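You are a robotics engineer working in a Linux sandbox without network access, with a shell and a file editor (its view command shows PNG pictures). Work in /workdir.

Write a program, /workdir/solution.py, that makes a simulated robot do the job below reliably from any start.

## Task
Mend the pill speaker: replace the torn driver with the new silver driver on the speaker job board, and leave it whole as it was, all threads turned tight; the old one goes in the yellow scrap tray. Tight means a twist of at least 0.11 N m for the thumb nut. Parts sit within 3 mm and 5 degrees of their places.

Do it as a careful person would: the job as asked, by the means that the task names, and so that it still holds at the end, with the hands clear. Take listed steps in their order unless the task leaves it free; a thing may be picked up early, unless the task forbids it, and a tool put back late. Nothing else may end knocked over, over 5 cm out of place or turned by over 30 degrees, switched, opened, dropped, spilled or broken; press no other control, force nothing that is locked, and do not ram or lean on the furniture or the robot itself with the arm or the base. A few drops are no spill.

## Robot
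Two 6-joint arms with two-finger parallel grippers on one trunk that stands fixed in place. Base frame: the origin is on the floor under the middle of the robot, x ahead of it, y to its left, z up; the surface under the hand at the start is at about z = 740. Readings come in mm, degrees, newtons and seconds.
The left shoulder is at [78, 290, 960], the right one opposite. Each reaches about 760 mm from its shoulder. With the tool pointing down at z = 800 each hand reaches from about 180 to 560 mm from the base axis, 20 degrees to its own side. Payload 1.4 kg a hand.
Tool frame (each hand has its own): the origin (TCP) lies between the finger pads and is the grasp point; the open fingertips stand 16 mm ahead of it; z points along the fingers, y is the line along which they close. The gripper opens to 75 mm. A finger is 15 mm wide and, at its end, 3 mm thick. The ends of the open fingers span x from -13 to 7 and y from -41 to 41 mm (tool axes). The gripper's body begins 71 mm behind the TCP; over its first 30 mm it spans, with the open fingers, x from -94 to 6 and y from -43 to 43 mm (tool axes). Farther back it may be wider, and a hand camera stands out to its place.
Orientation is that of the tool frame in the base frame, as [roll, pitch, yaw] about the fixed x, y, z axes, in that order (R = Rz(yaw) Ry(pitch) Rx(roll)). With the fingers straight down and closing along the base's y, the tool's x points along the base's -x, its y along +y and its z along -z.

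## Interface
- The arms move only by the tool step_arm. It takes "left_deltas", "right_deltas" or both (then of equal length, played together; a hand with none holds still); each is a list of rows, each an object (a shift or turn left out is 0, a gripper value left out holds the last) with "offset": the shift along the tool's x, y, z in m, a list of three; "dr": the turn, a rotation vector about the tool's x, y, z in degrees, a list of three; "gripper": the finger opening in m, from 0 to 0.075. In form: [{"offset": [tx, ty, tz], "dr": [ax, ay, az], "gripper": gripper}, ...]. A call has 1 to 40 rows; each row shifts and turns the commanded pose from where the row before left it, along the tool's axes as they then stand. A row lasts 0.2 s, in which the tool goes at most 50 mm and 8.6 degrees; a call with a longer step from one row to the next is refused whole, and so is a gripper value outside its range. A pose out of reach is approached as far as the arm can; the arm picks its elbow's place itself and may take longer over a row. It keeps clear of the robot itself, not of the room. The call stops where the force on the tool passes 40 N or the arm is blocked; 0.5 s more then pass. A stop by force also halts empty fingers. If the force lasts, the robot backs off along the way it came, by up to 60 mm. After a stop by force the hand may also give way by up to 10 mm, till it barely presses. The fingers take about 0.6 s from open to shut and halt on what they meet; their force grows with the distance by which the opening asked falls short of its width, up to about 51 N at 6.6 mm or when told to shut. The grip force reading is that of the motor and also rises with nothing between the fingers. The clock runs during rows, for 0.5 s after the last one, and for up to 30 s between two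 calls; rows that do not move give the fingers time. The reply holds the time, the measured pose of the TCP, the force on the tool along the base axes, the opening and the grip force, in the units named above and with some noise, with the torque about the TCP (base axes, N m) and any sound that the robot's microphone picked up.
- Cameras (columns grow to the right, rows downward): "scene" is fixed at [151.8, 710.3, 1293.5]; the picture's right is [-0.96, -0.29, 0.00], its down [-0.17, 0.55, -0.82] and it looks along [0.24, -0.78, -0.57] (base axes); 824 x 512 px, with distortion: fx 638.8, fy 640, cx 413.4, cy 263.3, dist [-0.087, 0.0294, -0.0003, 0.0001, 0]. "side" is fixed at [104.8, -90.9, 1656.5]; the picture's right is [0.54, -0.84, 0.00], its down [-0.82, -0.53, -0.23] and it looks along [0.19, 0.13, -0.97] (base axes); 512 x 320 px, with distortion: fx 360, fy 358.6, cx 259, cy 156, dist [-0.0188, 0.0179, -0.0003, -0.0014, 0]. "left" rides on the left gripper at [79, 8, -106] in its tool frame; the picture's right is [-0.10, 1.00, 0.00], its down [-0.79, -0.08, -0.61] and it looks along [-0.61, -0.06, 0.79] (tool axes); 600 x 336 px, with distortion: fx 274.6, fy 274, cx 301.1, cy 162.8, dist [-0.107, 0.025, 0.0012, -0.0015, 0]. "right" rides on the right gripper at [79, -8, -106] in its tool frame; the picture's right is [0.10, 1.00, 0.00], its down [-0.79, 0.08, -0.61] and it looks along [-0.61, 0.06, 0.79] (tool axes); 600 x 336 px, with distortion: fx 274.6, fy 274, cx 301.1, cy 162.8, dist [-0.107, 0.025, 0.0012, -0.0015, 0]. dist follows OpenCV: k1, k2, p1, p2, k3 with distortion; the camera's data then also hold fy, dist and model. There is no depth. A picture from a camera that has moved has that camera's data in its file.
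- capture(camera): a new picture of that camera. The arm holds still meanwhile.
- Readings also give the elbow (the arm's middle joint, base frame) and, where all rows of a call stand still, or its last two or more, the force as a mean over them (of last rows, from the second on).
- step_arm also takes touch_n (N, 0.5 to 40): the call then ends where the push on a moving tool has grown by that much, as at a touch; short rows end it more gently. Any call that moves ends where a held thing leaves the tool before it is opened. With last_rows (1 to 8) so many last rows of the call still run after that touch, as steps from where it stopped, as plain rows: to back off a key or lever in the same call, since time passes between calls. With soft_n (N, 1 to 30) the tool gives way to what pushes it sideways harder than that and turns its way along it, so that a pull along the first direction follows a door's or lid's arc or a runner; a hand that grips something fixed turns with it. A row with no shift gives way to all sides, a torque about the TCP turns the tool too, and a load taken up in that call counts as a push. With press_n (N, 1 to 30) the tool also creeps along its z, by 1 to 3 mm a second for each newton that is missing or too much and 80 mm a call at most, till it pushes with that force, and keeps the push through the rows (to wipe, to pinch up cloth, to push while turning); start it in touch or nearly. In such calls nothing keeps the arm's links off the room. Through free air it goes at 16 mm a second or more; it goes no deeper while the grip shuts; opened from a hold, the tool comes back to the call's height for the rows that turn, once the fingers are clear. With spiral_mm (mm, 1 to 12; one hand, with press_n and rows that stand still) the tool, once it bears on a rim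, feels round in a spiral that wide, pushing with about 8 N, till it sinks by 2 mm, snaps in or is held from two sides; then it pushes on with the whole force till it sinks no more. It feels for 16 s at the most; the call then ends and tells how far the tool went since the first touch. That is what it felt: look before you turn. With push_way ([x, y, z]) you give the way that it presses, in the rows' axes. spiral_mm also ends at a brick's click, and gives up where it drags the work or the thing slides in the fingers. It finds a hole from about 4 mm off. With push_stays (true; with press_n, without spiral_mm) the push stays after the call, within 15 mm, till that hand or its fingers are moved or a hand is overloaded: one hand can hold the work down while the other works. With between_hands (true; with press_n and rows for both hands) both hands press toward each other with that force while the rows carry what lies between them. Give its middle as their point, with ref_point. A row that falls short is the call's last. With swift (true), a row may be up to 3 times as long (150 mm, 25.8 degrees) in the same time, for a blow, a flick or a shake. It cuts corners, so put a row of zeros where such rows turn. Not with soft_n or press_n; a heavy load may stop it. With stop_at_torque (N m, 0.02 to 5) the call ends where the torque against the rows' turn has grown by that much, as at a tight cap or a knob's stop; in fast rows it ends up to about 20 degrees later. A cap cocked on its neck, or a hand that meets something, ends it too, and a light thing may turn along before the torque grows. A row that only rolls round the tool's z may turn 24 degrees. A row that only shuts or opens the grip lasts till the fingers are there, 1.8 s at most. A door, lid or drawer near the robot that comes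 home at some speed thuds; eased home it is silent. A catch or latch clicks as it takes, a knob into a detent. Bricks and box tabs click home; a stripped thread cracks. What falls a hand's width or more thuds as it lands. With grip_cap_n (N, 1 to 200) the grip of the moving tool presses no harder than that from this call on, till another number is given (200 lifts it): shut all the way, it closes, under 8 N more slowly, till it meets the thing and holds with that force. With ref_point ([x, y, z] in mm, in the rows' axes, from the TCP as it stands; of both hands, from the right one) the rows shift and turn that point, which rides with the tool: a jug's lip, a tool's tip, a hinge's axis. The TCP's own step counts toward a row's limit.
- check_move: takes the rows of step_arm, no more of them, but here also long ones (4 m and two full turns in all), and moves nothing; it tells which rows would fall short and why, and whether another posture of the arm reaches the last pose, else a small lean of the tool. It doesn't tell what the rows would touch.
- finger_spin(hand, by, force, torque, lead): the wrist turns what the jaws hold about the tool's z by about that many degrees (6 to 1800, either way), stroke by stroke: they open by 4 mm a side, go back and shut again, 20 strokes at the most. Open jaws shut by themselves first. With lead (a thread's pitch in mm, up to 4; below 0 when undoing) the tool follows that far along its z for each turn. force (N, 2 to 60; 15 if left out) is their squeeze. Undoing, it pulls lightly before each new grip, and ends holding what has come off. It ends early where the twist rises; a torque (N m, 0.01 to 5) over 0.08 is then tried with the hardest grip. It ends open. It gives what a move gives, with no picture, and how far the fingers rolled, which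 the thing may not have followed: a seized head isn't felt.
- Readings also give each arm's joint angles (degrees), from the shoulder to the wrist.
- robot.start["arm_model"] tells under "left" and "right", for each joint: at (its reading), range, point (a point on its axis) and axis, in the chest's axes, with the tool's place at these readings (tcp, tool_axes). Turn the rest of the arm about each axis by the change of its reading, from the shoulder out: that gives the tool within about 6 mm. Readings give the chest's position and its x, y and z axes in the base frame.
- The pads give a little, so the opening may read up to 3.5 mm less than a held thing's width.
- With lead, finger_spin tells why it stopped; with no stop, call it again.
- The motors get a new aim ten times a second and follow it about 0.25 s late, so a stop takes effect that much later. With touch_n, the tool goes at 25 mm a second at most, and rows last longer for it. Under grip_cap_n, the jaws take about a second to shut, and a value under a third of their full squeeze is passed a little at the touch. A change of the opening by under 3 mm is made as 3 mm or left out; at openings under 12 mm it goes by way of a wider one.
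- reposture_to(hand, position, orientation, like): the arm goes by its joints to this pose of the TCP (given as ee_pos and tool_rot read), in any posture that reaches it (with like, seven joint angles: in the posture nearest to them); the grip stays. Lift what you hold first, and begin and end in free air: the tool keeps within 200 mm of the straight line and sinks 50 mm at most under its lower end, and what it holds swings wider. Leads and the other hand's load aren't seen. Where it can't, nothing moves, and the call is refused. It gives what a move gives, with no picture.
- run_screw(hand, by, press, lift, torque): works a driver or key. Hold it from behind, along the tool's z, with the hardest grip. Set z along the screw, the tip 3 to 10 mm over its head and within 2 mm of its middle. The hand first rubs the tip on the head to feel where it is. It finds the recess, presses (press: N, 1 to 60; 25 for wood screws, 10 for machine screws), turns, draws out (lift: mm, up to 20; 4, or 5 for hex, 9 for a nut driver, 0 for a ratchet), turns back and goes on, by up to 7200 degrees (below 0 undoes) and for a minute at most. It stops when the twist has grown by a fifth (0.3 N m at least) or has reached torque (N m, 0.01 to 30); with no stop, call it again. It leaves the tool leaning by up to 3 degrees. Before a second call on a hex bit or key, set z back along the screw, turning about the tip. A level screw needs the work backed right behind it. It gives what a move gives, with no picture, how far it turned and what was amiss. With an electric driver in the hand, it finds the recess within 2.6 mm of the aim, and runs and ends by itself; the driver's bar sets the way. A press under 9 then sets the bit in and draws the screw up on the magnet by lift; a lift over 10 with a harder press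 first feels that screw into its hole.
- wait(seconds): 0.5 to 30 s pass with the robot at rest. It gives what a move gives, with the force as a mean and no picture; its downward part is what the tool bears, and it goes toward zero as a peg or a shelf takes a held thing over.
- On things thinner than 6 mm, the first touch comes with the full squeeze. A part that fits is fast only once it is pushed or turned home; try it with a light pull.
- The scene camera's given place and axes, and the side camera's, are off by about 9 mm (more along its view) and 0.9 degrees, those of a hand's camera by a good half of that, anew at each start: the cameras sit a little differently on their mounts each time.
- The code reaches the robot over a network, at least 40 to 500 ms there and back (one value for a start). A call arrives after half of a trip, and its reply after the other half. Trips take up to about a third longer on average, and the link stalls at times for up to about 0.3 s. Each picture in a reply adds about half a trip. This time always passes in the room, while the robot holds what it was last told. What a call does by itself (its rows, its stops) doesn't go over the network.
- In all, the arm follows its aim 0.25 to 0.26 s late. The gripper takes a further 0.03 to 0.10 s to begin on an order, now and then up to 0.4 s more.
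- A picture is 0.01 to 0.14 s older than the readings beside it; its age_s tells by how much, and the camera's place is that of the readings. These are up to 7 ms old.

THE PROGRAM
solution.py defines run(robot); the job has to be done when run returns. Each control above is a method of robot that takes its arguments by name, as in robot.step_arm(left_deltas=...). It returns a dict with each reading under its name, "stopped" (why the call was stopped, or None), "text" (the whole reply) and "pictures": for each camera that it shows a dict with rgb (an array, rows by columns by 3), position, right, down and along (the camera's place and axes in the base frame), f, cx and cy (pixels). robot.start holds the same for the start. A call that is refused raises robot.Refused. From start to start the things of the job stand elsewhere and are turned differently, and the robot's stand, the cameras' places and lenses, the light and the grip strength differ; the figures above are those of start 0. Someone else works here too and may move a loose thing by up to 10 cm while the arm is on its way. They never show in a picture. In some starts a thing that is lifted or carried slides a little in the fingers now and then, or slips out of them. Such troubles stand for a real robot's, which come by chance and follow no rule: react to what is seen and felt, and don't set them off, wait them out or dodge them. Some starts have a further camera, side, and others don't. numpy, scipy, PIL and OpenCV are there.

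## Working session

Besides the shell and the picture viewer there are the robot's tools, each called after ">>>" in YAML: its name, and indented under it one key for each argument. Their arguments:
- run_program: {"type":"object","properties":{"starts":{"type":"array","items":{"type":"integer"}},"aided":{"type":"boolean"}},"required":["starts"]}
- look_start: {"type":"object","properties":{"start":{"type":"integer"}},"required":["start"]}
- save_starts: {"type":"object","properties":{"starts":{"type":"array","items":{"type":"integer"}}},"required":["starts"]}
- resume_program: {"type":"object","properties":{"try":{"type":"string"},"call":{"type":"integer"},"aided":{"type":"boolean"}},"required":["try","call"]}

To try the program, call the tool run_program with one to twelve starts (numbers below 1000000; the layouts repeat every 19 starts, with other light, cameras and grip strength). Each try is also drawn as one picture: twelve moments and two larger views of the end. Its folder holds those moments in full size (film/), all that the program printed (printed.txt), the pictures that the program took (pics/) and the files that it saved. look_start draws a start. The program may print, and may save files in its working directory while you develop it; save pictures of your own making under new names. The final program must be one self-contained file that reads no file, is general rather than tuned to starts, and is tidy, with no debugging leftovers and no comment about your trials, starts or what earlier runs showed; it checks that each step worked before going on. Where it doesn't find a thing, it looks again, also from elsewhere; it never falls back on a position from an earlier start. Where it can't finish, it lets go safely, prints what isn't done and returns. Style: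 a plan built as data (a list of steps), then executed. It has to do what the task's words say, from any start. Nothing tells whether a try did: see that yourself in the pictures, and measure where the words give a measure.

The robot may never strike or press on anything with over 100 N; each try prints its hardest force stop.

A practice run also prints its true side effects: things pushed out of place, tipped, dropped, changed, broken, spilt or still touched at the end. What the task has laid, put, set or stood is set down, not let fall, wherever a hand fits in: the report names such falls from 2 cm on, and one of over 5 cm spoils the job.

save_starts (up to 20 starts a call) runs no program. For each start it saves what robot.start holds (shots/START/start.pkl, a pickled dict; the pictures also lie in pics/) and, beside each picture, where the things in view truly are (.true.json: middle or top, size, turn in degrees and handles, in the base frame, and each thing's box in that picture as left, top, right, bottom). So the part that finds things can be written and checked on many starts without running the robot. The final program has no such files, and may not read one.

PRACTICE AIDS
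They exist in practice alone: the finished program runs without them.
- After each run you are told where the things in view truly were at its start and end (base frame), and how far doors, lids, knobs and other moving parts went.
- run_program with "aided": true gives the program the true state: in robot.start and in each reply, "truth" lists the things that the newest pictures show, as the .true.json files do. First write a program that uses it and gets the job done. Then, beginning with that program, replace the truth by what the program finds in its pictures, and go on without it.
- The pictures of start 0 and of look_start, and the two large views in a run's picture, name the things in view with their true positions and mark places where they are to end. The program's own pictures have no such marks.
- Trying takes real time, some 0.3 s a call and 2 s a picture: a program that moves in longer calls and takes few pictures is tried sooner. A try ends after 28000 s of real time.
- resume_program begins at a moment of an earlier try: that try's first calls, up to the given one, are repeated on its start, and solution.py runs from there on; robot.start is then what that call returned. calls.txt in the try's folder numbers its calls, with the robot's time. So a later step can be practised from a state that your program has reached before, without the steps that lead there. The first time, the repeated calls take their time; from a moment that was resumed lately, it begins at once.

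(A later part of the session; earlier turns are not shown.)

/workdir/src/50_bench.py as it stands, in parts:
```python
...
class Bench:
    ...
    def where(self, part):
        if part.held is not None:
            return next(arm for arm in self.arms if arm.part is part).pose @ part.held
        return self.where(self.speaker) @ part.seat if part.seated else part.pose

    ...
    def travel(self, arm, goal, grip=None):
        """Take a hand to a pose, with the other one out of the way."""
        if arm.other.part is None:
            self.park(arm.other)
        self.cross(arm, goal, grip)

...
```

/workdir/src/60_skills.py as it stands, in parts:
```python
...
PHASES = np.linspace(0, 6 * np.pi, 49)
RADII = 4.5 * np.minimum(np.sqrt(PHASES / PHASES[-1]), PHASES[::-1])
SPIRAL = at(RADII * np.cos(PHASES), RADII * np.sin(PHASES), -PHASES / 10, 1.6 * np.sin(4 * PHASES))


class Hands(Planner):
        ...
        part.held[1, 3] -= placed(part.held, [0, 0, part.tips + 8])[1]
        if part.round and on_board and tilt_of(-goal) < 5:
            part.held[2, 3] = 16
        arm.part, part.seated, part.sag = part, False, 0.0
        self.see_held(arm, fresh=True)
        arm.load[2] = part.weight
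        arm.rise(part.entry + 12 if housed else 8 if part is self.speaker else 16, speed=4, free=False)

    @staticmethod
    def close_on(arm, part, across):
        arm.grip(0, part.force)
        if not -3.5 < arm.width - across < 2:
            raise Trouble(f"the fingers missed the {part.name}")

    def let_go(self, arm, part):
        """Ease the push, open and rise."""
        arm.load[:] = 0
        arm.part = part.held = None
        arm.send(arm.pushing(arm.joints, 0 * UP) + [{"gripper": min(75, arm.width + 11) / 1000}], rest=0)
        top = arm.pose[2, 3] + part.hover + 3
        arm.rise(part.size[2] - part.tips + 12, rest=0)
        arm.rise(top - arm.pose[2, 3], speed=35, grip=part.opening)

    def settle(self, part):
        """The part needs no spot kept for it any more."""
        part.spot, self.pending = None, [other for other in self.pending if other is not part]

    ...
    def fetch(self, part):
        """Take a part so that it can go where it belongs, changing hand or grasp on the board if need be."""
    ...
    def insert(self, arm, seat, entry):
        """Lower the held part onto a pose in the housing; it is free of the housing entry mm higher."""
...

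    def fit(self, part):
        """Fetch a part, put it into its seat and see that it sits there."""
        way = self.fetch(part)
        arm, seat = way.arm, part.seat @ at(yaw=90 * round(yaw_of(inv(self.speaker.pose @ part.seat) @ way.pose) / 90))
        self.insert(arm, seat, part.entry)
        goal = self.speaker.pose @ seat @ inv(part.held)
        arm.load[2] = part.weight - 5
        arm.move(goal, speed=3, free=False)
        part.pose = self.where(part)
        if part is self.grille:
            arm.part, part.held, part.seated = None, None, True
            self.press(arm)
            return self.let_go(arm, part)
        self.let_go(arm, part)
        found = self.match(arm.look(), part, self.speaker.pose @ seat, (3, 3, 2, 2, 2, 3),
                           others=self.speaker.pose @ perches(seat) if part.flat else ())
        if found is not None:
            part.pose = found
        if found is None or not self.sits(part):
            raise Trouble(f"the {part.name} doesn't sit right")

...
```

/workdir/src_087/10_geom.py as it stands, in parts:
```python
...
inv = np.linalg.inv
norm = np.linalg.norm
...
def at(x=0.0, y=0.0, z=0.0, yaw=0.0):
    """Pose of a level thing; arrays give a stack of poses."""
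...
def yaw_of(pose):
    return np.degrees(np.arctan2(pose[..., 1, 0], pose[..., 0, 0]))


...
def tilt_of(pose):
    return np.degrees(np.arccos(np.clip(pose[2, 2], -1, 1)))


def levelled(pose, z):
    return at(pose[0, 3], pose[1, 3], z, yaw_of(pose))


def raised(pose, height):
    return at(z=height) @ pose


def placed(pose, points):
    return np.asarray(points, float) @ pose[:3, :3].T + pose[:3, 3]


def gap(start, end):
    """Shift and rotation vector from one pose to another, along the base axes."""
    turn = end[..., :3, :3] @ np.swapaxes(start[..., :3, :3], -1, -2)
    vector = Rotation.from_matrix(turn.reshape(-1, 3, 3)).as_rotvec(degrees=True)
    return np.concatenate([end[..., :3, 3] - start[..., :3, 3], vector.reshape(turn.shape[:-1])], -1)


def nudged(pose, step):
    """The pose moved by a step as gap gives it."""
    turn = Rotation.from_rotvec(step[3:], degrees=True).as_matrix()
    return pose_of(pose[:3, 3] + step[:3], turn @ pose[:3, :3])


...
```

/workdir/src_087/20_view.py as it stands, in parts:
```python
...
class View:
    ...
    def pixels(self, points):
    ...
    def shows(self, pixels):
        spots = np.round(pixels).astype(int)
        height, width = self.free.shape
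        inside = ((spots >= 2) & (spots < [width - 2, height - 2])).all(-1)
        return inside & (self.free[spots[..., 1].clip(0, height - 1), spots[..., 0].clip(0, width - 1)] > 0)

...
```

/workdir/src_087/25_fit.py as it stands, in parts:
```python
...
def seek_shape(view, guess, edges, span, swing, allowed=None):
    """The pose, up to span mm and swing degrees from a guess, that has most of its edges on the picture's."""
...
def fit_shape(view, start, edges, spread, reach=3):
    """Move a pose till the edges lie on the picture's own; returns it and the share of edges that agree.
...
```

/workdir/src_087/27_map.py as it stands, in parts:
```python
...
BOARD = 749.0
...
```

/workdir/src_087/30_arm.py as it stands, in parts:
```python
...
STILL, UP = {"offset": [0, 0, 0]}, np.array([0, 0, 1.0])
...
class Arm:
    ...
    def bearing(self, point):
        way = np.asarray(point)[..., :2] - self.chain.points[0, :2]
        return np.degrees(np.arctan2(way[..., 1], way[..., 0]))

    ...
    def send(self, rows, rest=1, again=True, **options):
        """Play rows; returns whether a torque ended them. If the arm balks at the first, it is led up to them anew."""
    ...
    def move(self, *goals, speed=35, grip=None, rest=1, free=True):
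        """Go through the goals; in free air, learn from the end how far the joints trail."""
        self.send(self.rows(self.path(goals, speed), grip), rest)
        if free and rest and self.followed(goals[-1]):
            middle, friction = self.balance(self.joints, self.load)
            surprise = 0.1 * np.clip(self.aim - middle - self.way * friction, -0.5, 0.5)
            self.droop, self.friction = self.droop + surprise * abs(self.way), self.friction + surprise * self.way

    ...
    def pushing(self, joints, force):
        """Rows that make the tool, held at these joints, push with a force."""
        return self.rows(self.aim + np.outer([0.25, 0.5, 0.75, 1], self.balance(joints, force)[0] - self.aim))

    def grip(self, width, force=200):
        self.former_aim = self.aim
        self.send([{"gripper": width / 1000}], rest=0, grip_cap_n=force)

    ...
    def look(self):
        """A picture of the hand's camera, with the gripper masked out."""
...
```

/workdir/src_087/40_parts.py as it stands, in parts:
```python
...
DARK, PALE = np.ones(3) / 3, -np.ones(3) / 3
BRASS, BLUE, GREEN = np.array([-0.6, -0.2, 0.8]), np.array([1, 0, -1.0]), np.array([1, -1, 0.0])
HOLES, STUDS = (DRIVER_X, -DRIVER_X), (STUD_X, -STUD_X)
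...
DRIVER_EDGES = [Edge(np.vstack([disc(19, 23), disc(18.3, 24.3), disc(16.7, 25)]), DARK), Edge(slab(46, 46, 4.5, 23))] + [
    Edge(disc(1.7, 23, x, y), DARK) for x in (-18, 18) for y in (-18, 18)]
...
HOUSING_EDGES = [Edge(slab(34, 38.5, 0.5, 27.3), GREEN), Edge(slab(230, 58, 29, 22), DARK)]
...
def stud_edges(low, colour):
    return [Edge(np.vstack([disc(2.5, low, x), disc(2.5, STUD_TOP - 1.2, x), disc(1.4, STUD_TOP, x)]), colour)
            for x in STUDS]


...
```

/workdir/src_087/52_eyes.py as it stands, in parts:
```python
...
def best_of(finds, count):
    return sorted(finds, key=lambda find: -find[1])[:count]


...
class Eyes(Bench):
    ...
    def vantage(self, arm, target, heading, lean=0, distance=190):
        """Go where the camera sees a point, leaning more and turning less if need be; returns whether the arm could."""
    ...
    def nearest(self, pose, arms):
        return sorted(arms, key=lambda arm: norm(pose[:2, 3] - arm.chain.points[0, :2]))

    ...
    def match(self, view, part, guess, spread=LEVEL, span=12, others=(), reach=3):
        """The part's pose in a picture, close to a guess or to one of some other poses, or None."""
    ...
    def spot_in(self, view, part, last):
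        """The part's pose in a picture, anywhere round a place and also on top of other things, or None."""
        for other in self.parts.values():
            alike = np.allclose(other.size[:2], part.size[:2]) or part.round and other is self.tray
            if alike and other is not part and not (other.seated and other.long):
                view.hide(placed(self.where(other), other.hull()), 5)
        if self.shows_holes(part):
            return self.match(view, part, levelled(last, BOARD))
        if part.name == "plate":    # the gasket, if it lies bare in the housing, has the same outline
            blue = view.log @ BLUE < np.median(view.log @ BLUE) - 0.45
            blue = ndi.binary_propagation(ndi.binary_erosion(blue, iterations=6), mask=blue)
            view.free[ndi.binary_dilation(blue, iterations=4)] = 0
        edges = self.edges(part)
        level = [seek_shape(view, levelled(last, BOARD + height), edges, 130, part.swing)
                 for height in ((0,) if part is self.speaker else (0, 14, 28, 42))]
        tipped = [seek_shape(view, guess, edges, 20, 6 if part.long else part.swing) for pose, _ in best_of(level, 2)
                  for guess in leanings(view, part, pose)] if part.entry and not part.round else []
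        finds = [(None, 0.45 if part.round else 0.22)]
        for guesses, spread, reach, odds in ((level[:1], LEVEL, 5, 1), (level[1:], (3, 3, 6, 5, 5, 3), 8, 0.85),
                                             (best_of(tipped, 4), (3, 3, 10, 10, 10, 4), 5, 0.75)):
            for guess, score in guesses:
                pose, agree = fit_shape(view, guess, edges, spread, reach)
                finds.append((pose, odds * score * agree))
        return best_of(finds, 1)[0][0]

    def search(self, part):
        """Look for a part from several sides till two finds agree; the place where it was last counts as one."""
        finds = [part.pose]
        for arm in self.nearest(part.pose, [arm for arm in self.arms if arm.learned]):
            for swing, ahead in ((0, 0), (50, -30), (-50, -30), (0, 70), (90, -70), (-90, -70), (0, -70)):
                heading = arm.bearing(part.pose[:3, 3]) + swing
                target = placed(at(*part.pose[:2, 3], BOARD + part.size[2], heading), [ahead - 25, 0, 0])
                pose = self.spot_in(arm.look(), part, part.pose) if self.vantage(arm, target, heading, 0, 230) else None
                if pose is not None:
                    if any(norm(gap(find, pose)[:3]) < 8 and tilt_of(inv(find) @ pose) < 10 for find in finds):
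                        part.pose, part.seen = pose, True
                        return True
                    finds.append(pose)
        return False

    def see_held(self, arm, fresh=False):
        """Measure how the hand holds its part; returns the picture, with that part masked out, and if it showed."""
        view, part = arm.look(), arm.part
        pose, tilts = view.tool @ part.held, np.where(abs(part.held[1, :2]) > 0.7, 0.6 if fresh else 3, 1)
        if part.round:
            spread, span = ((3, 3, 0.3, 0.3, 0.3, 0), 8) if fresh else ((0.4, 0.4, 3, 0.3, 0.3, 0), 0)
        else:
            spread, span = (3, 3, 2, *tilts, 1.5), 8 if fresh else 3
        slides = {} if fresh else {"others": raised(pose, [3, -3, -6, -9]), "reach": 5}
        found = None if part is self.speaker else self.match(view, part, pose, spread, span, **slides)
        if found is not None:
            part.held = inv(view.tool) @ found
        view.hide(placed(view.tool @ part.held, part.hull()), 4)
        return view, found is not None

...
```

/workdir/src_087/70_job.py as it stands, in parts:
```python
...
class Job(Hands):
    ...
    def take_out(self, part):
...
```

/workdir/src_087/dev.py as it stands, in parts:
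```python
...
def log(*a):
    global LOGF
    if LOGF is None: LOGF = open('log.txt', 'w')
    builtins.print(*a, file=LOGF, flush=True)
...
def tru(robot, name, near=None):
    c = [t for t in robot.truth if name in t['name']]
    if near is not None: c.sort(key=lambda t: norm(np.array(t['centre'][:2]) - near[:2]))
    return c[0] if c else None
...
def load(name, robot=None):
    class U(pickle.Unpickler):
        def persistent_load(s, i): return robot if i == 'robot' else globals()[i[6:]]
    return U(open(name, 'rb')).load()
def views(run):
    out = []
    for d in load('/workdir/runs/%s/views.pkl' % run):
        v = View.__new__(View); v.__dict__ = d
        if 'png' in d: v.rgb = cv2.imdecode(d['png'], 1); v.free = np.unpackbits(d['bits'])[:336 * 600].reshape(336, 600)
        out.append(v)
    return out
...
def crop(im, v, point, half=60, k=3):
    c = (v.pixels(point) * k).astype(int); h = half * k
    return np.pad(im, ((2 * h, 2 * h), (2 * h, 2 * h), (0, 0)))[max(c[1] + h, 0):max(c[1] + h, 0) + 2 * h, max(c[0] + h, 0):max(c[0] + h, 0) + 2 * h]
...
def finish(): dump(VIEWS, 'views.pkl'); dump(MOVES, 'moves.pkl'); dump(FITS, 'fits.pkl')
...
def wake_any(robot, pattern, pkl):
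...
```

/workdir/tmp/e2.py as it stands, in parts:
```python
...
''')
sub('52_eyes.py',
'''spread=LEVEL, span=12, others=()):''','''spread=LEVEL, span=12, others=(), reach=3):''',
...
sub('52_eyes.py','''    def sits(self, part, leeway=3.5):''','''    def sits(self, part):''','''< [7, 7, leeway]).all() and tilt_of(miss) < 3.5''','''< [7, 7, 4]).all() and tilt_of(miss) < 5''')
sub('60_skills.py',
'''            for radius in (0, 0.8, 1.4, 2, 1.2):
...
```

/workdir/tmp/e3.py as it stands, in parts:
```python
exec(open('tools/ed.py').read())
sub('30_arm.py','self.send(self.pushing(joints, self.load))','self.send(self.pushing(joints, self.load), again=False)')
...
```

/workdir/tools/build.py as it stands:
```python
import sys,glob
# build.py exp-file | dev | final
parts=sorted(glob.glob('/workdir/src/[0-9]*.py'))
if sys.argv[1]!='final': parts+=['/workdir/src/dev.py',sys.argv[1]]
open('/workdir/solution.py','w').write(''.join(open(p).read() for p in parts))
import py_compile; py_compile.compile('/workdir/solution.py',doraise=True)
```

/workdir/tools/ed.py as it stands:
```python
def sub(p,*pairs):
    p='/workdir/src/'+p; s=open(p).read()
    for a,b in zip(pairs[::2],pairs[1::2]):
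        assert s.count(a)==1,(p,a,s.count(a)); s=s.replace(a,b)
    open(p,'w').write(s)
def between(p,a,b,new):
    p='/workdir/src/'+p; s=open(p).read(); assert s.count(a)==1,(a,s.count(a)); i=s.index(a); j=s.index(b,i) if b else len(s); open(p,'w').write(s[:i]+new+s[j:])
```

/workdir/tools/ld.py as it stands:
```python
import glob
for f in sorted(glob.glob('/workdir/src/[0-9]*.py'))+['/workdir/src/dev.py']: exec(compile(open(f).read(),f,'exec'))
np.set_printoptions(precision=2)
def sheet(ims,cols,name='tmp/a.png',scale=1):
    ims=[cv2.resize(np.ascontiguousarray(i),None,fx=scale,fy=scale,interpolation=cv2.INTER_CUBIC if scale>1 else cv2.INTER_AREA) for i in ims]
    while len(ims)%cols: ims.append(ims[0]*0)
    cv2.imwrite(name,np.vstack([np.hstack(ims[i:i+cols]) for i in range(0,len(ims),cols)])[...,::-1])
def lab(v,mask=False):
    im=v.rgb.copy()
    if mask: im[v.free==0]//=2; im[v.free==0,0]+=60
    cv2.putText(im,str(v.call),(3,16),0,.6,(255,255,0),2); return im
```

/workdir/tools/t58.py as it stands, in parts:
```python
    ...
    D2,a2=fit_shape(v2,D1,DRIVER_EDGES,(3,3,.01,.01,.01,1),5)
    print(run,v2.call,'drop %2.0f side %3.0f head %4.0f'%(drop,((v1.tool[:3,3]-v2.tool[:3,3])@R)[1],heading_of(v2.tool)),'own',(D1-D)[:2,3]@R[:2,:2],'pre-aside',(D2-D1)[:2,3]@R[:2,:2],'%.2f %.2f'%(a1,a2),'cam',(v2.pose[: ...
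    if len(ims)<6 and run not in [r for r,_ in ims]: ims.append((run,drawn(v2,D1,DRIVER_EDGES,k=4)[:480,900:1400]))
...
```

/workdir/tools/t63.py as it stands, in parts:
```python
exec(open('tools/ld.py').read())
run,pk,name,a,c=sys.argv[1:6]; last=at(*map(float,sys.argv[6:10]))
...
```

```bash
cd /workdir && cat runs/094*/rub.txt; echo; python tools/t69.py 094_start84 | cut -c1-38,52- | paste - - 
```

```text
 0 c385 [369.0, -81.0] -87.0 2.5/2  sw 1.9/2 2.0/2 1.3/3 2.0/2
 1 c405 [369.0, -81.0] -87.0 1.2/2  swr -0.6/1 -0.7/0*
 2 c419 [369.0, -81.0] -87.0 -0.5/0* -1.0/0* -0.8/0*  sw -1.5/0*
 3 c431 [369.0, -81.0] -87.0 -1.3/0* -1.1/0* -1.5/0*  swr -1.7/0*
 4 c446 [368.0, -82.0] -87.0 -2.1/0* -2.0/0* -2.2/0*  sw -2.2/0*
 5 c458 [368.0, -82.0] -87.0 -2.4/0* -2.5/0* -2.5/0*  swr -2.8/0*
 6 c473 [367.0, -82.0] -87.0 -2.9/0* -3.0/0* -3.2/1  sw -3.4/0*
 7 c484 [366.0, -83.0] -87.0 -3.2/1  swr -3.3/0*
 8 c492 [366.0, -83.0] -87.0 -3.5/1  sw -3.4/1 -3.5/0*
 9 c503 [365.0, -83.0] -87.0 -3.6/0* -3.6/0* -3.5/1  swr -3.8/1 -3.7/1
 10 c523 [364.0, -84.0] -87.0 -3.8/0* -4.1/1  sw -3.8/1 -4.2/0*
 11 c537 [363.0, -85.0] -87.0 -4.0/0* -4.3/0* -4.2/0*  swr -4.4/1 -4.6/0*
387 2/2  n[ 0.0 -0.6] f[ 1.4 -0.4] s[-ch 0.4	390 2/2  n[ 0.2 -0.6] f[ 1.4 -0.4] s[-ch 0.4
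396 2/2  n[ 0.0 -0.4] f[ 1.2 -0.4] s[-ch 0.2	399 1/3  n[ 0.0 -0.6] f[ 1.2 -0.2] s[-ch 0.3
405 2/2  n[ 0.2 -0.2] f[ 1.2 -0.2] s[-ch 0.4	407 2/2  n[ 0.2 -0.2] f[ 1.2 -0.2] s[ ch 0.4
413 0/1  n[ 0.4  0.0] f[-0.2  0.0] s[-ch 0.7	419 0/0* n[ 0.0  0.0] f[ 0.0  0.0] s[ ch 0.6
421 0/0* n[ 0.0  0.0] f[ 0.2 -0.2] s[ ch 0.5	424 0/0* n[ 0.2 -0.2] f[ 0.2 -0.6] s[-ch 0.8
427 0/0* n[ 1.4 -0.8] f[ 1.4 -0.8] s[ ch 0.3	431 0/0* n[ 1.0  0.0] f[ 0.8  0.0] s[-ch 0.7
433 0/0* n[ 0.8 -0.2] f[ 0.8  0.0] s[-ch 0.7	436 0/0* n[ 0.6  0.0] f[ 0.4  0.0] s[ ch 0.7
439 0/0* n[ 0.0 -0.2] f[ 0.0 -0.2] s[ ch 0.7	446 0/0* n[ 0.0  0.0] f[ 0.0  0.0] s[ ch 0.9
448 0/0* n[ 0.2  0.0] f[ 0.0  0.0] s[ ch 0.8	451 0/0* n[ 0.0  0.0] f[ 0.0  0.0] s[ ch 0.8
454 0/0* n[ 0.0  0.0] f[ 0.0 -0.2] s[ ch 0.8	458 0/0* n[ 0.0  0.0] f[ 0.2  0.0] s[ ch 0.9
460 0/0* n[ 0.2  0.0] f[ 0.2  0.0] s[ ch 0.7	463 0/0* n[ 0.0  0.0] f[ 0.2  0.0] s[ ch 0.9
466 0/0* n[ 0.4 -0.6] f[ 0.2 -0.2] s[ ch 0.8	473 0/0* n[ 0.2  0.0] f[ 0.0  0.0] s[ ch 0.9
475 0/0* n[ 0.0  0.0] f[-0.2  0.0] s[ ch 0.9	478 0/0* n[ 1.0  0.0] f[ 0.8  0.0] s[ ch 0.7
481 0/1  n[ 0.0  0.0] f[ 0.2  0.0] s[ ch 0.9	484 0/0* n[ 0.0  0.2] f[ 0.0  0.2] s[ ch 0.8
486 0/1  n[ 0.0  0.2] f[-0.2  0.0] s[ ch 0.8	492 0/0* n[ 0.0  0.0] f[-0.2  0.0] s[ ch 0.8
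494 0/1  n[ 0.0  0.0] f[-0.2  0.0] s[ ch 0.8	497 0/1  n[ 0.0  0.2] f[-0.2  0.0] s[ ch 0.9
503 0/0* n[ 0.2 -0.2] f[-0.2 -0.6] s[ ch 1.0	505 0/0* n[ 0.0 -0.2] f[-0.2 -0.6] s[ ch 0.8
508 0/0* n[ 0.0 -0.2] f[-0.2 -0.4] s[ ch 0.8	511 0/1  n[ 0.0  0.0] f[ 0.2 -0.4] s[ ch 1.1
517 0/1  n[ 0.0  0.0] f[ 0.0  0.2] s[ ch 0.9	523 0/1  n[ 0.0  0.0] f[ 0.0  0.0] s[ ch 1.1
525 0/0* n[ 0.0  0.0] f[ 0.0  0.0] s[ ch 0.8	528 0/1  n[ 0.8  0.0] f[ 0.8  0.0] s[ ch 0.9
531 0/1  n[ 0.0  0.2] f[ 0.2  0.0] s[ ch 0.9	537 0/0* n[ 0.0 -0.2] f[ 0.0 -0.8] s[ ch 1.0
539 0/0* n[ 0.0 -0.4] f[ 0.0 -0.8] s[ ch 0.9	542 0/0* n[ 1.0  0.0] f[ 0.6 -0.2] s[ ch 0.9
545 0/0* n[ 0.2  0.0] f[ 0.2  0.0] s[-ch 0.7	552 0/1  n[-0.2  0.0] f[ 0.2 -0.4] s[ ch 1.1
558 0/0* n[-0.2  0.0] f[ 0.2  0.0] s[ ch 0.9	
```

```bash
cd /workdir && sed -n 1,127p src/25_fit.py | grep -n "def \|\"\"\"" && cat > exp/e46.py <<'E'
KS = np.arange(49)
ZIG = at(np.interp(KS, [0, 8, 24, 40, 48], [0, 14, -14, 14, 0]), 6 * np.sin(KS * np.pi / 3))
def heights(self, arm, hover):
    part = self.parts['gasket']; res = []
    for pose in hover @ at(-10, [95, -95] - arm.mount[1, 3], 0):
        self.travel(arm, pose, grip=75); view = arm.look()
        seat = self.speaker.pose @ part.seat
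        g = self.match(view, part, seat, (3, 3, 0, 0, 0, 2))
        row = []
        for edges in (stud_edges(43, PALE), HOUSING_EDGES[1:]):
            h, ag = fit_shape(view, g @ inv(part.seat), edges, (3, 3, 0, 0, 0, 2), 4)
            cam = placed(inv(h @ part.seat), view.pose[:3, 3])
            row.append(np.r_[placed(inv(h) @ g, [[x, 0, 0] for x in HOLES])[:, 1], -cam[1] / cam[2], ag])
        res.append(row)
    d = np.array(res[0]) - res[1]
    return ' H%s ag%s T%s' % ((d[:, :2] / d[:, 2:3]).ravel(), np.array(res)[..., 3].ravel(), np.array(tru(self.robot, 'gasket')['foot_top_z']) - [785, 790])
def run(robot):
    b = wake_any(robot, '087*', 's12'); part = b.parts['gasket']; self = b
    out = open('rub.txt', 'w'); rng = np.random.default_rng(1)
    try:
      for trial in range(3):
        if trial:
            b.pending.append(part); b.take_out(part)
            d = b.parts['new driver']; d.pose = b.where(d); d.seated = False; s = d.seat; d.seat = s @ at(*rng.uniform(-1.2, 1.2, 2)); b.fit(d); d.seated = True; d.seat = s
        way = b.fetch(part)
        arm, seat = way.arm, part.seat @ at(yaw=90 * round(yaw_of(inv(self.speaker.pose @ part.seat) @ way.pose) / 90))
        b.insert(arm, seat, part.entry)
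        mid = self.speaker.pose @ seat; h = tru(b.robot, 'housing'); held = part.held
        print('\n', trial, 'c%d' % b.robot.calls, h['centre'][:2], h['yaw'], end='', file=out)
        arm.load[2] = -3; arm.move(mid @ inv(held), speed=3, free=False)
        mid = levelled(self.where(part), mid[2, 3])
        arm.load[2] = 0; arm.send(arm.pushing(arm.joints, 0 * UP) + [{"gripper": 0.053}], rest=0)
        for k in range(3):
            arm.look(); t = np.array(tru(b.robot, 'gasket')['foot_top_z']) - [785, 790]; print(' ', t, 'w%.1f' % arm.width, end='', file=out, flush=True)
            if t[1] <= 0 or k == 2: break
            if trial == 0 and k == 0:
                print(heights(b, arm, raised(mid @ inv(held), 32)), end='', file=out, flush=True)
                b.travel(arm, raised(mid @ inv(held), 30)); arm.move(mid @ inv(held), speed=6); arm.grip(53)
            arm.move(*raised(mid, -2) @ ZIG @ inv(held), speed=20, free=False)
        part.pose = mid; b.let_go(arm, part); part.seated = True
        print(heights(b, arm, raised(mid @ inv(held), 32)), end='', file=out)
        h = tru(b.robot, 'housing'); print(' ', h['centre'][:2], h['yaw'], end='', file=out, flush=True)
    except Trouble as t: print(t)
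    finally: finish()
E
python tools/build.py exp/e46.py
```

```text
5:def disc(radius, z, x=0.0, y=0.0):
10:def slab(length, width, radius, z):
11:    """A level rectangle with rounded corners."""
18:    """The outline of a convex solid, and the colour that rises on the way out of it (None: any change).
20:    With side 1 or -1, only the part that faces the camera or faces away from it shows."""
22:    def __init__(self, solid, colour=None, side=0):
26:def outline(view, pose, edge):
27:    """Points about 3 pixels apart on an edge, their pixels and the outward normals."""
45:def seek_shape(view, guess, edges, span, swing, allowed=None):
46:    """The pose, up to span mm and swing degrees from a guess, that has most of its edges on the picture's."""
67:    def strength(colour, way):
91:def fit_shape(view, start, edges, spread, reach=3):
92:    """Move a pose till the edges lie on the picture's own; returns it and the share of edges that agree.
94:    spread tells how far the pose may be off along and about its own axes."""
97:    def moved(values):
```

>>> resume_program:
  try: "087_start84"
  call: 363
  aided: true

```text
start 84: the program ran to its end; ended at 1172 s after 193 calls; force stops 0; side effects: none; picture: runs/095_start84/film.png
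truly, at the start (base frame, mm): pill speaker housing middle [415.0, 34.0, 776.0], turned -79.0 degrees; silver driver middle [354.0, 247.0, 762.0], turned 63.0 degrees; pill speaker grille middle [415.0, 34.0, 790.0], turned -79.0 degrees; yellow scrap tray top [250.0, -116.0, 753.0], turned 54.0 degrees; scrap tray middle [250.0, -116.0, 759.0], turned -126.0 degrees; speaker job board middle [312.0, -7.0, 744.0], turned -89.0 degrees; parts rest middle [217.0, -8.0, 756.0], turned -89.0 degrees; solder reel middle [181.0, -390.0, 754.0], turned -85.0 degrees; speaker leaflet middle [613.0, -61.0, 873.0], turned -95.0 degrees; solder reel middle [181.0, -476.0, 754.0], turned -94.0 degrees; wooden caddy middle [421.0, -480.0, 762.0], turned -90.0 degrees; blue cloth middle [597.0, 334.0, 762.0], its own corners [[616.0, 272.0, 741.0], [536.0, 241.0, 758.0], [568.0, 397.0, 741.0], [738.0, 289.0, 760.0]], 19% lying open
truly, at the end (base frame, mm): pill speaker housing middle [369.0, -81.0, 776.0], turned -87.0 degrees; silver driver middle [365.0, -34.0, 775.0], turned 93.0 degrees; silver driver middle [370.0, -129.0, 775.0], turned -88.0 degrees; driver gasket middle [368.0, -82.0, 787.0], turned -87.0 degrees; clamp plate middle [447.0, -113.0, 755.0], turned -90.0 degrees; thumb nut middle [279.0, -217.0, 754.0], turned 177.0 degrees; thumb nut middle [416.0, -316.0, 754.0], turned 78.0 degrees; pill speaker grille middle [372.0, 114.0, 768.0], turned -45.0 degrees; torn driver middle [253.0, -114.0, 766.0], turned -156.0 degrees; yellow scrap tray top [251.0, -116.0, 753.0], turned 54.0 degrees; speaker leaflet middle [613.0, -61.0, 873.0], turned -95.0 degrees; speaker job board middle [312.0, -7.0, 744.0], turned -89.0 degrees; scrap tray middle [251.0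, -116.0, 759.0], turned -126.0 degrees; parts rest middle [217.0, -8.0, 756.0], turned -89.0 degrees; blue cloth middle [597.0, 334.0, 762.0], its own corners [[616.0, 272.0, 741.0], [536.0, 241.0, 758.0], [568.0, 397.0, 741.0], [738.0, 289.0, 760.0]], 19% lying open; wooden caddy middle [421.0, -480.0, 762.0], turned -90.0 degrees
woke 087_start84 363 0.5
```

```bash
cd /workdir && cat $(ls -d runs/* | tail -1)/rub.txt; echo
```

```text
 0 c385 [369.0, -81.0] -87.0  [2. 2.] w53.0 H[ 0.  -0.   2.   2.6] ag[0.  0.5 0.  0.5] T[2. 2.]  [0. 0.] w53.0 H[0.  0.  0.1 0.8] ag[0.  0.5 0.  0.5] T[0. 0.]  [369.0, -81.0] -87.0
 1 c465 [368.0, -81.0] -87.0  [2. 2.] w53.0  [0. 0.] w53.0 H[ 0.   0.  -0.7  0.4] ag[0.  0.5 0.  0.5] T[0. 0.]  [368.0, -81.0] -87.0
 2 c543 [369.0, -81.0] -87.0  [2. 2.] w53.0  [0. 0.] w53.0 H[ 0.  -0.  -3.   0.1] ag[0.  0.4 0.  0.3] T[0. 0.]  [369.0, -81.0] -87.0
```

```bash
cd /workdir && python - <<'E'
exec(open('tools/ed.py').read())
sub('60_skills.py','''1.6 * np.sin(4 * PHASES))
''','''1.6 * np.sin(4 * PHASES))
ZIGZAG = at(np.interp(range(81), [0, 8, 24, 40, 56, 72, 80], [0, 14, -14, 14, -14, 14, 0]), 6 * np.sin(np.arange(81) * 1.06), -2)
''','''    def fit(self, part):''','''    @staticmethod
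    def jostle(arm):
        """Let the gasket lie loose between the fingers and nudge it about, so that it drops over the drivers' rims."""
        part = arm.part
        middle = levelled(part.pose, BOARD + part.seat[2, 3])
        arm.load[:] = 0
        arm.send(arm.pushing(arm.joints, 0 * UP) + [{"gripper": (part.across + 3) / 1000}], rest=0)
        poses, arm.part, part.held = middle @ ZIGZAG @ inv(part.held), None, None
        arm.move(*poses, speed=20, free=False)

    def fit(self, part):''','''            return self.let_go(arm, part)
        self.let_go(arm, part)
''','''            return self.let_go(arm, part)
        if part.name == "gasket":
            self.jostle(arm)
        self.let_go(arm, part)
''')
E
sed -n 90,135p runs/087_start78/log.txt | cut -c1-190
```

```text
      c210 l first nut  [403.6 213.  799.6] 88.2 d [-0.5  0.2 -0.   0.   0.   0. ] ag 0.98
  comes_off c211 t431 left first nut
      c212 l speaker  [399.8 119.2 750.2] 88.5 d [-0.9 -1.2  1.2  0.3 -0.1  0.3] ag 0.78
      c214 l speaker  [399.3 119.9 750.5] 88.5 d [-0.5  0.7  0.3  0.1 -0.1  0. ] ag 0.76
      c215 l first nut (held)  [401.9 211.  826.2] 0.2 d [-0.2 -0.3 -0.  -0.   0.   0. ] ag 0.80
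    T: housing [399.0, 118.0, 776.0] -92.0 0; silv [300.0, 217.0, 762.0] -39.0 0; gasket [399.0, 118.0, 787.0] -92.0 0; plate [399.0, 118.0, 796.0] -92.0 0; nut [402.0, 210.0, 830.0] 71.0 1;
  put c215 t434 left [268.3 -47.2 749. ] 178
   ! 217 step_arm stopped in row 10 (left hand): the held thing left the tool; the commanded pose is now the measured one ['stopped in row 10 (left hand): the held thing left the tool; the c
   TROUBLE the left arm stopped in row 10 (left hand): the held thing left the tool  @ set_aside:1645/put:1615/travel:951/cross:972/move:684/send:2205/send:665
  regroup c217 t438
  search c220 t441 new driver
    -> True cpu 1.3 [298.8 218.  749.4] 51
  search c222 t444 first nut
    -> False cpu 1.3 [370.3 145.4 823.8] -46
  search c249 t498 grille
      c252 l grille  [392.5 324.9 750. ] 178.7 d [ 2.2 -0.6  1.   0.4 -0.   0.2] ag 0.00
    -> True cpu 0.1 [392.5 324.9 750. ] 179
  search c252 t504 speaker
    -> True cpu 0.6 [397.3 119.5 749.6] 88
  survey c254 t507
  reallot c275 t535
    -> 20 cpu 1.6
  pick c275 t535 first nut left ease 20
      c278 l first nut NONE [375.6 157.6 823.9] -45.9 d [ 5.2 12.2  0.1  0.   0.  -0. ] ag 0.00
   TROUBLE the first nut isn't where it was  @ <module>:75/take_out:2014/pick:1568/see:1267
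  regroup c278 t544
      c278 reset left lag [ 0.4  1.3 -0.8  0.3 -0.3 -0.5]
      c280 reset right lag [-0.   0.7 -0.7  0.5  0.5 -0.5]
  search c281 t547 new driver
    -> True cpu 1.3 [299.8 218.9 749.5] 51
  search c283 t549 first nut
    -> False cpu 1.3 [370.3 145.4 823.8] -46
  search c310 t603 grille
      c313 l grille  [392.7 325.8 749.8] 178.7 d [ 0.1  0.9  0.8  0.8 -0.  -0. ] ag 0.00
    -> True cpu 0.2 [392.7 325.8 749.8] 179
  search c313 t609 speaker
    -> True cpu 0.7 [397.2 119.2 749.5] 88
  survey c315 t611
  reallot c336 t640
    -> 18.868201264154564 cpu 1.7
  pick c336 t640 first nut left ease 20
      c339 l first nut NONE [375.1 147.9 823.9] -45.9 d [ 4.7  2.6  0.1 -0.   0.   0. ] ag 0.00
   TROUBLE the first nut isn't where it was  @ <module>:75/take_out:2014/pick:1568/see:1267
  regroup c339 t649
      c339 reset left lag [ 0.4  1.4 -1.2  0.2 -0.2 -0.5]
      c341 reset right lag [-0.1  0.5 -0.7  0.5 -0.5 -0.4]
```

```bash
cd /workdir && cat tools/t63.py; cat > tools/t70.py <<'E'
exec(open('tools/ld.py').read())
V=views(sys.argv[1]); a,b=int(sys.argv[2]),int(sys.argv[3]); near=np.array(eval(sys.argv[4]),float); ims=[]
for v in V:
    if a<=v.call<=b:
        t=min([x for x in v.truth if 'nut' in x['name']],key=lambda x:norm(x['centre']-near),default=None)
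        if len(ims)<2: print(v.call,t)
        im=cv2.resize(v.rgb,None,fx=3,fy=3,interpolation=cv2.INTER_CUBIC); c=crop(im,v,near,40).copy(); cv2.putText(c,str(v.call),(3,16),0,.6,(255,255,0),2)
        if c.shape[:2]==(240,240): ims.append(c)
sheet(ims[:10],5)
E
python tools/t70.py 087_start78 222 249 "[383,163,798]"; sed -n 45,127p src/25_fit.py
```

```text
exec(open('tools/ld.py').read())
run,pk,name,a,c=sys.argv[1:6]; last=at(*map(float,sys.argv[6:10]))
b=load('runs/%s/%s.pkl'%(run,pk)); ims=[]; part=b.parts[name]
for k,q in make_parts().items(): b.parts[k].edges=q.edges; b.parts[k].flat=q.flat
for v in views(run):
    if int(a)<=v.call<=int(c):
        t0=_time.time(); p=b.spot_in(v,part,last)
        print(v.call,None if p is None else (p[:3,3],round(yaw_of(p)),round(tilt_of(p)),p[:3,2]),'%.1fs'%(_time.time()-t0))
        im=lab(v,True)
        if p is not None: drawn(v,p,part.edges,im,1)
        ims.append(im)
sheet(ims,3)
222 {'name': 'thumb nut', 'centre': [383.0, 163.0, 798.0], 'size': [21.0, 21.0, 10.0], 'yaw': 42.0, 'tilt': 41, 'foot_top_z': [784.0, 811.0]}
224 {'name': 'thumb nut', 'centre': [383.0, 163.0, 798.0], 'size': [21.0, 21.0, 10.0], 'yaw': 42.0, 'tilt': 41, 'foot_top_z': [784.0, 811.0]}
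def seek_shape(view, guess, edges, span, swing, allowed=None):
    """The pose, up to span mm and swing degrees from a guess, that has most of its edges on the picture's."""
    step = 0.6 if span < 20 else 1.5
    plane = guess @ at(z=max(np.median(edge.solid[:, 2]) for edge in edges))
    spots, ways, colours = [], [], []
    for edge in edges:
        _, pixels, normals = outline(view, guess, edge)
        keep = view.shows(pixels) | (span >= 20)
        if keep.sum() > 1:
            pixels, normals = pixels[keep][::2], normals[keep][::2]
            spots.append(view.on_plane(pixels, plane) @ [1, 1j])
            along = view.on_plane(pixels + normals[:, ::-1] * [-0.2, 0.2], plane) @ [1, 1j] - spots[-1]
            ways.append(np.angle(along * 1j))
            colours += [edge.colour] * len(pixels)
    if not spots or abs(np.concatenate(spots)).max() > 200:
        return guess, 0.0
    spots, ways = np.concatenate(spots) / step, np.concatenate(ways)
    rim, half = int(abs(spots).max()) + 2, int(span / step)
    flat, shown = view.from_above(plane, (rim + half) * step, (rim + half) * step, step)
    slope = [ndi.gaussian_filter(flat, (1.2, 1.2, 0), order=order) * 1.2 for order in ((1, 0, 0), (0, 1, 0))]
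    shown, strengths, best = ndi.binary_erosion(shown, iterations=3), {}, (guess, -1.0)

    def strength(colour, way):
        if (id(colour), way) not in strengths:
            cos, sin = np.cos(way * np.pi / 12), np.sin(way * np.pi / 12)
            across, along = slope[0] * cos + slope[1] * sin, slope[1] * cos - slope[0] * sin
            across, along = (norm(part, axis=2) / 3 ** 0.5 if colour is None else part @ colour
                             for part in (across, along))
            rise = np.maximum(across - abs(along), 0)
            strengths[id(colour), way] = np.where(shown, rise / (rise + 0.04), 0.12).astype(np.float32)
        return strengths[id(colour), way]

    turns = int(np.radians(swing) * rim / 1.5)
    for turn in np.radians(swing) * np.arange(-turns, turns + 1) / max(turns, 1):
        score = np.zeros((2 * half + 1, 2 * half + 1), np.float32)
        for spot, way, colour in zip(spots * np.exp(1j * turn), np.round((ways + turn) * 12 / np.pi) % 24, colours):
            i, j = rim + round(spot.real), rim + round(spot.imag)
            score += strength(colour, way)[i:i + 2 * half + 1, j:j + 2 * half + 1]
        if allowed is not None:
            score *= allowed
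        i, j = np.unravel_index(score.argmax(), score.shape)
        if score[i, j] / len(spots) > best[1]:
            best = guess @ at((i - half) * step, (j - half) * step, 0, np.degrees(turn)), score[i, j] / len(spots)
    return best


def fit_shape(view, start, edges, spread, reach=3):
    """Move a pose till the edges lie on the picture's own; returns it and the share of edges that agree.

    spread tells how far the pose may be off along and about its own axes."""
    state, pose, agree = np.zeros(6 + len(edges)), start, 0.0

    def moved(values):
        return start @ nudged(np.eye(4), values[:6] * spread)

    for reach in [size for size in (12, 8, 5, 3, 2, 1.5, 1.5) if size <= reach]:
        slopes, misses, total = [], [], 0
        poses = [moved(state[:6] + step) for step in 0.01 * np.eye(6)]
        for k, edge in enumerate(edges):
            points, pixels, normals = outline(view, pose, edge)
            if not len(points):
                continue
            swell = 0.4 * np.eye(len(edges))[k]
            pixels = pixels + normals * (swell @ state[6:])
            offset, height = rises(view, edge.colour, pixels, normals, reach)
            shown = view.shows(pixels)
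            good = shown & (height > 0.015) & view.shows(pixels + normals * offset[:, None])
            before = view.pixels(placed(pose, points[good]))
            shifts = [((view.pixels(placed(other, points[good])) - before) * normals[good]).sum(1) / 0.01
                      for other in poses]
            slopes.append(np.c_[np.array(shifts).T, np.tile(swell, (good.sum(), 1))])
            misses.append(offset[good])
            total += shown.sum()
        slope, miss = np.vstack(slopes), np.concatenate(misses)
        if len(miss) < 10:
            return pose, 0.0
        step = 0 * state
        for scale in np.geomspace(reach, max(0.7, reach / 5), 5):
            weight = min(1, 100 / len(miss)) / max(1, reach / 4) / (1 + ((miss - slope @ step) / scale) ** 2) ** 2
            step = np.linalg.solve(slope.T * weight @ slope + np.eye(len(state)), slope.T @ (weight * miss) - state)
        state = state + step
        pose, agree = moved(state), (abs(miss - slope @ step) < 0.8).sum() / max(total, 25)
    return pose, agree
```

View /workdir/tmp/a.png

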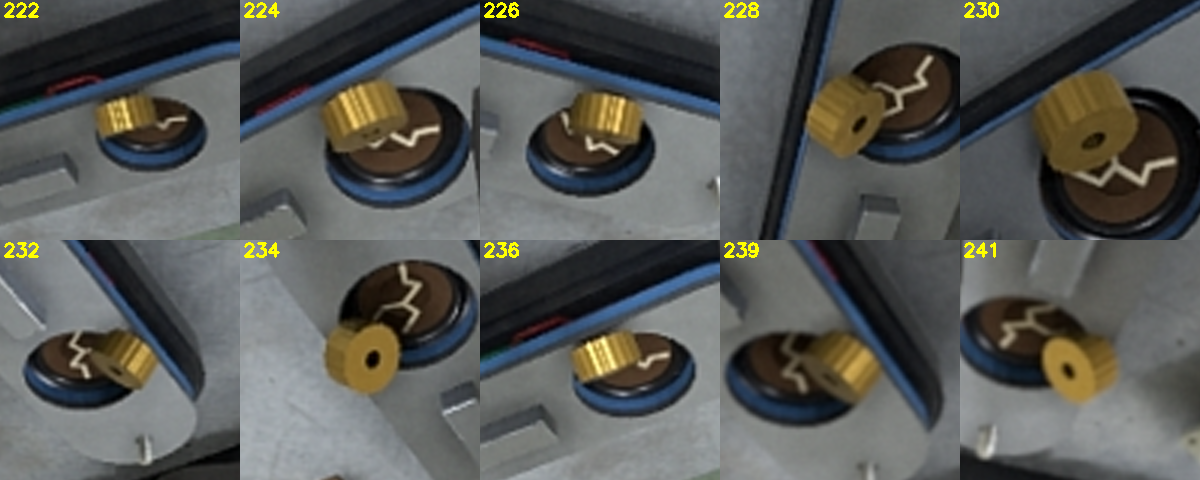

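```bash
cd /workdir && cp -r src src_095 && python - <<'E'
exec(open('tools/ed.py').read())
sub('52_eyes.py','''if part.entry and not part.round else []''','''if part.entry else []''')
E
python tools/t63.py 087_start78 end "first nut" 222 249 370.3 145.4 823.8 -46; sed -n 75,90p src/10_geom.py
```

```text
222 None 0.2s
224 None 0.2s
226 None 0.2s
228 None 0.2s
230 None 0.2s
232 None 0.2s
234 (array([381.2 , 164.04, 792.04]), -53, 38, array([ 0.62, -0.06,  0.78])) 0.2s
236 None 0.2s
239 None 0.2s
241 None 0.1s
243 None 0.1s
245 None 0.2s
247 None 0.1s
249 None 0.2s
    vector = Rotation.from_matrix(turn.reshape(-1, 3, 3)).as_rotvec(degrees=True)
    return np.concatenate([end[..., :3, 3] - start[..., :3, 3], vector.reshape(turn.shape[:-1])], -1)


def nudged(pose, step):
    """The pose moved by a step as gap gives it."""
    turn = Rotation.from_rotvec(step[3:], degrees=True).as_matrix()
    return pose_of(pose[:3, 3] + step[:3], turn @ pose[:3, :3])


def wrapped(angle, period=360.0):
    return (angle + period / 2) % period - period / 2


class Chain:
    """The six moving joints of an arm, as the robot's own model gives them."""
```

```bash
cd /workdir && cat > tools/t71.py <<'E'
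exec(open('tools/ld.py').read())
b=load('runs/087_start78/end.pkl'); part=b.parts['first nut']; V=[v for v in views('087_start78') if 222<=v.call<=249]
last=at(370.3,145.4,823.8,-46)
p=[b.spot_in(v,part,last) for v in V]; p=[x for x in p if x is not None][0]; ims=[]
print('centre',placed(p,[0,0,5]))
for v in V:
    g,s=seek_shape(v,p,part.edges,12,0); q,ag=fit_shape(v,g,part.edges,(3,3,3,5,5,3),5)
    print(v.call,v.arm,'%.2f %.2f'%(s,ag),placed(q,[0,0,5]),q[:3,2])
    c=(v.log@BRASS); im=np.repeat(((-c)*200).clip(0,255).astype(np.uint8)[...,None],3,2); im[(c<np.median(c)-0.6),2]=0; im[v.free==0,0]=100; ims.append(im)
sheet(ims[:9],3,scale=.66)
E
python tools/t71.py
```

```text
centre [384.29 163.74 795.96]
222 left 0.33 0.52 [376.15 168.45 803.06] [ 0.59 -0.06  0.81]
224 left 0.48 0.70 [380.77 163.64 798.1 ] [ 0.62 -0.06  0.78]
226 left 0.43 0.44 [383.92 164.78 794.86] [ 0.59 -0.08  0.8 ]
228 left 0.47 0.74 [384.25 164.99 797.89] [ 0.59 -0.04  0.81]
230 left 0.56 0.73 [384.73 162.96 795.97] [ 0.59 -0.09  0.8 ]
232 left 0.49 0.60 [382.24 162.77 797.76] [ 0.58 -0.08  0.81]
234 left 0.62 0.92 [384.51 164.15 796.44] [ 0.62 -0.06  0.78]
236 left 0.40 0.76 [379.63 165.37 800.34] [ 0.57 -0.03  0.82]
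239 right 0.48 0.62 [385.26 165.4  796.52] [ 0.54 -0.08  0.84]
241 right 0.56 0.60 [383.57 165.9  796.48] [ 0.61 -0.07  0.79]
243 right 0.31 0.64 [383.32 164.94 797.69] [ 0.55 -0.04  0.84]
245 right 0.46 0.66 [382.45 163.92 797.75] [ 0.55 -0.06  0.83]
247 right 0.52 0.56 [383.26 167.1  797.53] [ 0.61 -0.06  0.79]
249 right 0.41 0.48 [380.66 159.46 799.26] [ 0.58 -0.08  0.81]
```

View /workdir/tmp/a.png

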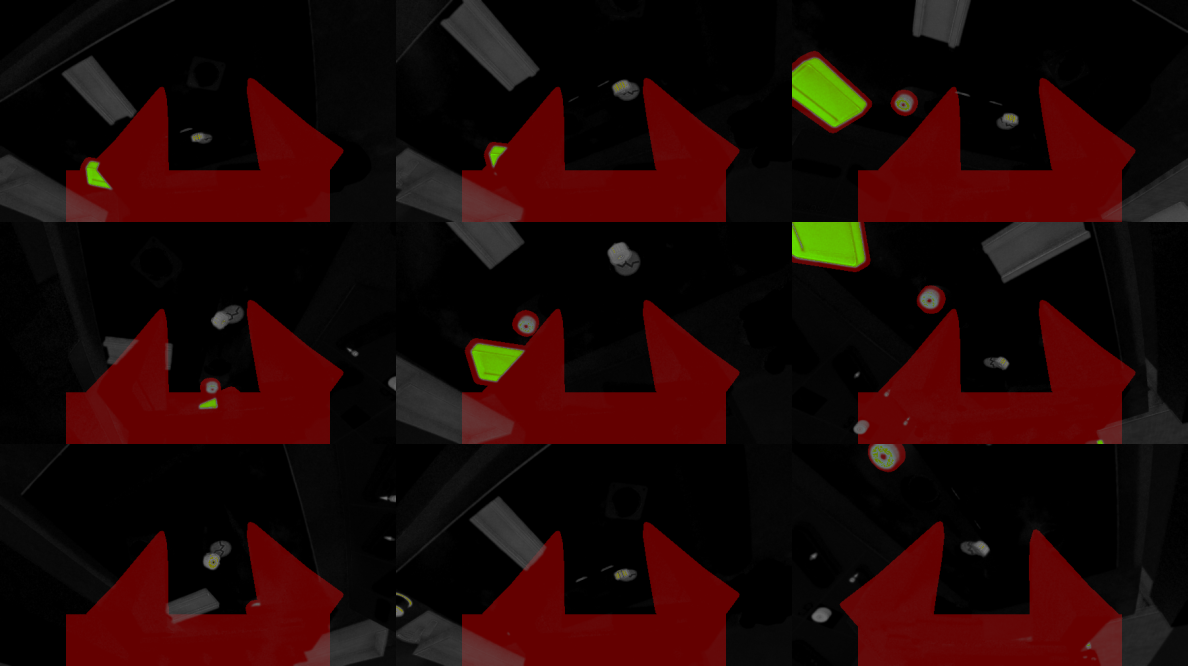

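```bash
cd /workdir && python - <<'E'
exec(open('tools/ed.py').read())
sub('52_eyes.py','''        """The part's pose in a picture, anywhere round a place and also on top of other things, or None."""''','''        """The part's likeliest pose in a picture, anywhere round a place and also on other things, and its score."""''',
'''            return self.match(view, part, levelled(last, BOARD))
''','''            pose = self.match(view, part, levelled(last, BOARD))
            return pose, float(pose is not None)
''','''        finds = [(None, 0.45 if part.round else 0.22)]
''','''        if part.edges is DRIVER_EDGES:
            tipped += [seek_shape(view, at(*last[:2, 3], BOARD, yaw) @ TOPPLED, edges, 130, 15, level=True)
                       for yaw in range(0, 360, 30)]
        finds = []
''','''        return best_of(finds, 1)[0][0]
''','''        return best_of(finds, 1)[0]
''')
between('52_eyes.py','''    def search(self, part):''','''    def see_held(''','''    def views_round(self, part):
        """Pictures from several sides of the place where a part was last."""
        for arm in self.nearest(part.pose, [arm for arm in self.arms if arm.learned]):
            for swing, ahead in ((0, 0), (50, -30), (-50, -30), (0, 70), (90, -70), (-90, -70), (0, -70)):
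                heading = arm.bearing(part.pose[:3, 3]) + swing
                target = placed(at(*part.pose[:2, 3], BOARD + part.size[2], heading), [ahead - 25, 0, 0])
                if self.vantage(arm, target, heading, 0, 230):
                    yield arm.look()

    def search(self, part):
        """Look for a part till two clear finds agree, its last place counting as one, or most pictures bear a faint one out."""
        clear, finds, views = [part.pose], [], []
        for view in self.views_round(part):
            pose, score = self.spot_in(view, part, part.pose)
            if score > (0.45 if part.round else 0.22):
                if any(norm(gap(find, pose)[:3]) < 8 and tilt_of(inv(find) @ pose) < 10 for find in clear):
                    part.pose, part.seen = pose, True
                    return True
                clear.append(pose)
            finds += [(pose, score)] * int(score > 0.12)
            views.append(view)
        for pose, _ in best_of(finds, 4):
            matches = [self.match(view, part, pose, (3, 3, 3, 5, 5, 3), reach=5) for view in views]
            steps = [gap(pose, found) for found in matches if found is not None and norm(gap(pose, found)[:3]) < 8]
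            if len(steps) > max(3, len(views) / 2):
                part.pose, part.seen = nudged(pose, np.median(steps, 0)), True
                return True
        return False

''')
E
grep -n "TROUBLE\|search c" runs/081_start69/log.txt | head -8 | cut -c1-150; python - <<'E'
exec(open('/workdir/tools/ld.py').read())
V=[v for v in views('081_start69') if 407<=v.call<=470]; ims=[]
t=[x for v in V for x in v.truth if 'silver' in x['name'] and x['tilt']>30][0]; print(t)
for v in V:
    im=cv2.resize(v.rgb,None,fx=2,fy=2,interpolation=cv2.INTER_CUBIC); c=crop(im,v,np.array(t['centre']),55,2).copy()
    if c.shape[:2]==(220,220) and v.shows(v.pixels(np.array([t['centre']])))[0]: cv2.putText(c,str(v.call),(3,16),0,.6,(255,255,0),2); ims.append(c)
sheet(ims[:12],6)
E
```

```text
154:   TROUBLE the left arm stopped in row 6 (left hand): the held thing left the tool  @ scrap:2005/put:1609/travel:951/cross:972/move:684/send:2184/
156:  search c316 t697 new driver
158:  search c318 t701 torn driver
160:  search c330 t734 gasket
162:  search c333 t743 plate
164:  search c336 t750 second nut
166:  search c338 t755 first nut
168:  search c340 t758 grille
{'name': 'silver driver', 'centre': [533.0, 334.0, 766.0], 'size': [46.0, 46.0, 25.0], 'yaw': 129.0, 'tilt': 64, 'foot_top_z': [740.0, 793.0]}
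```

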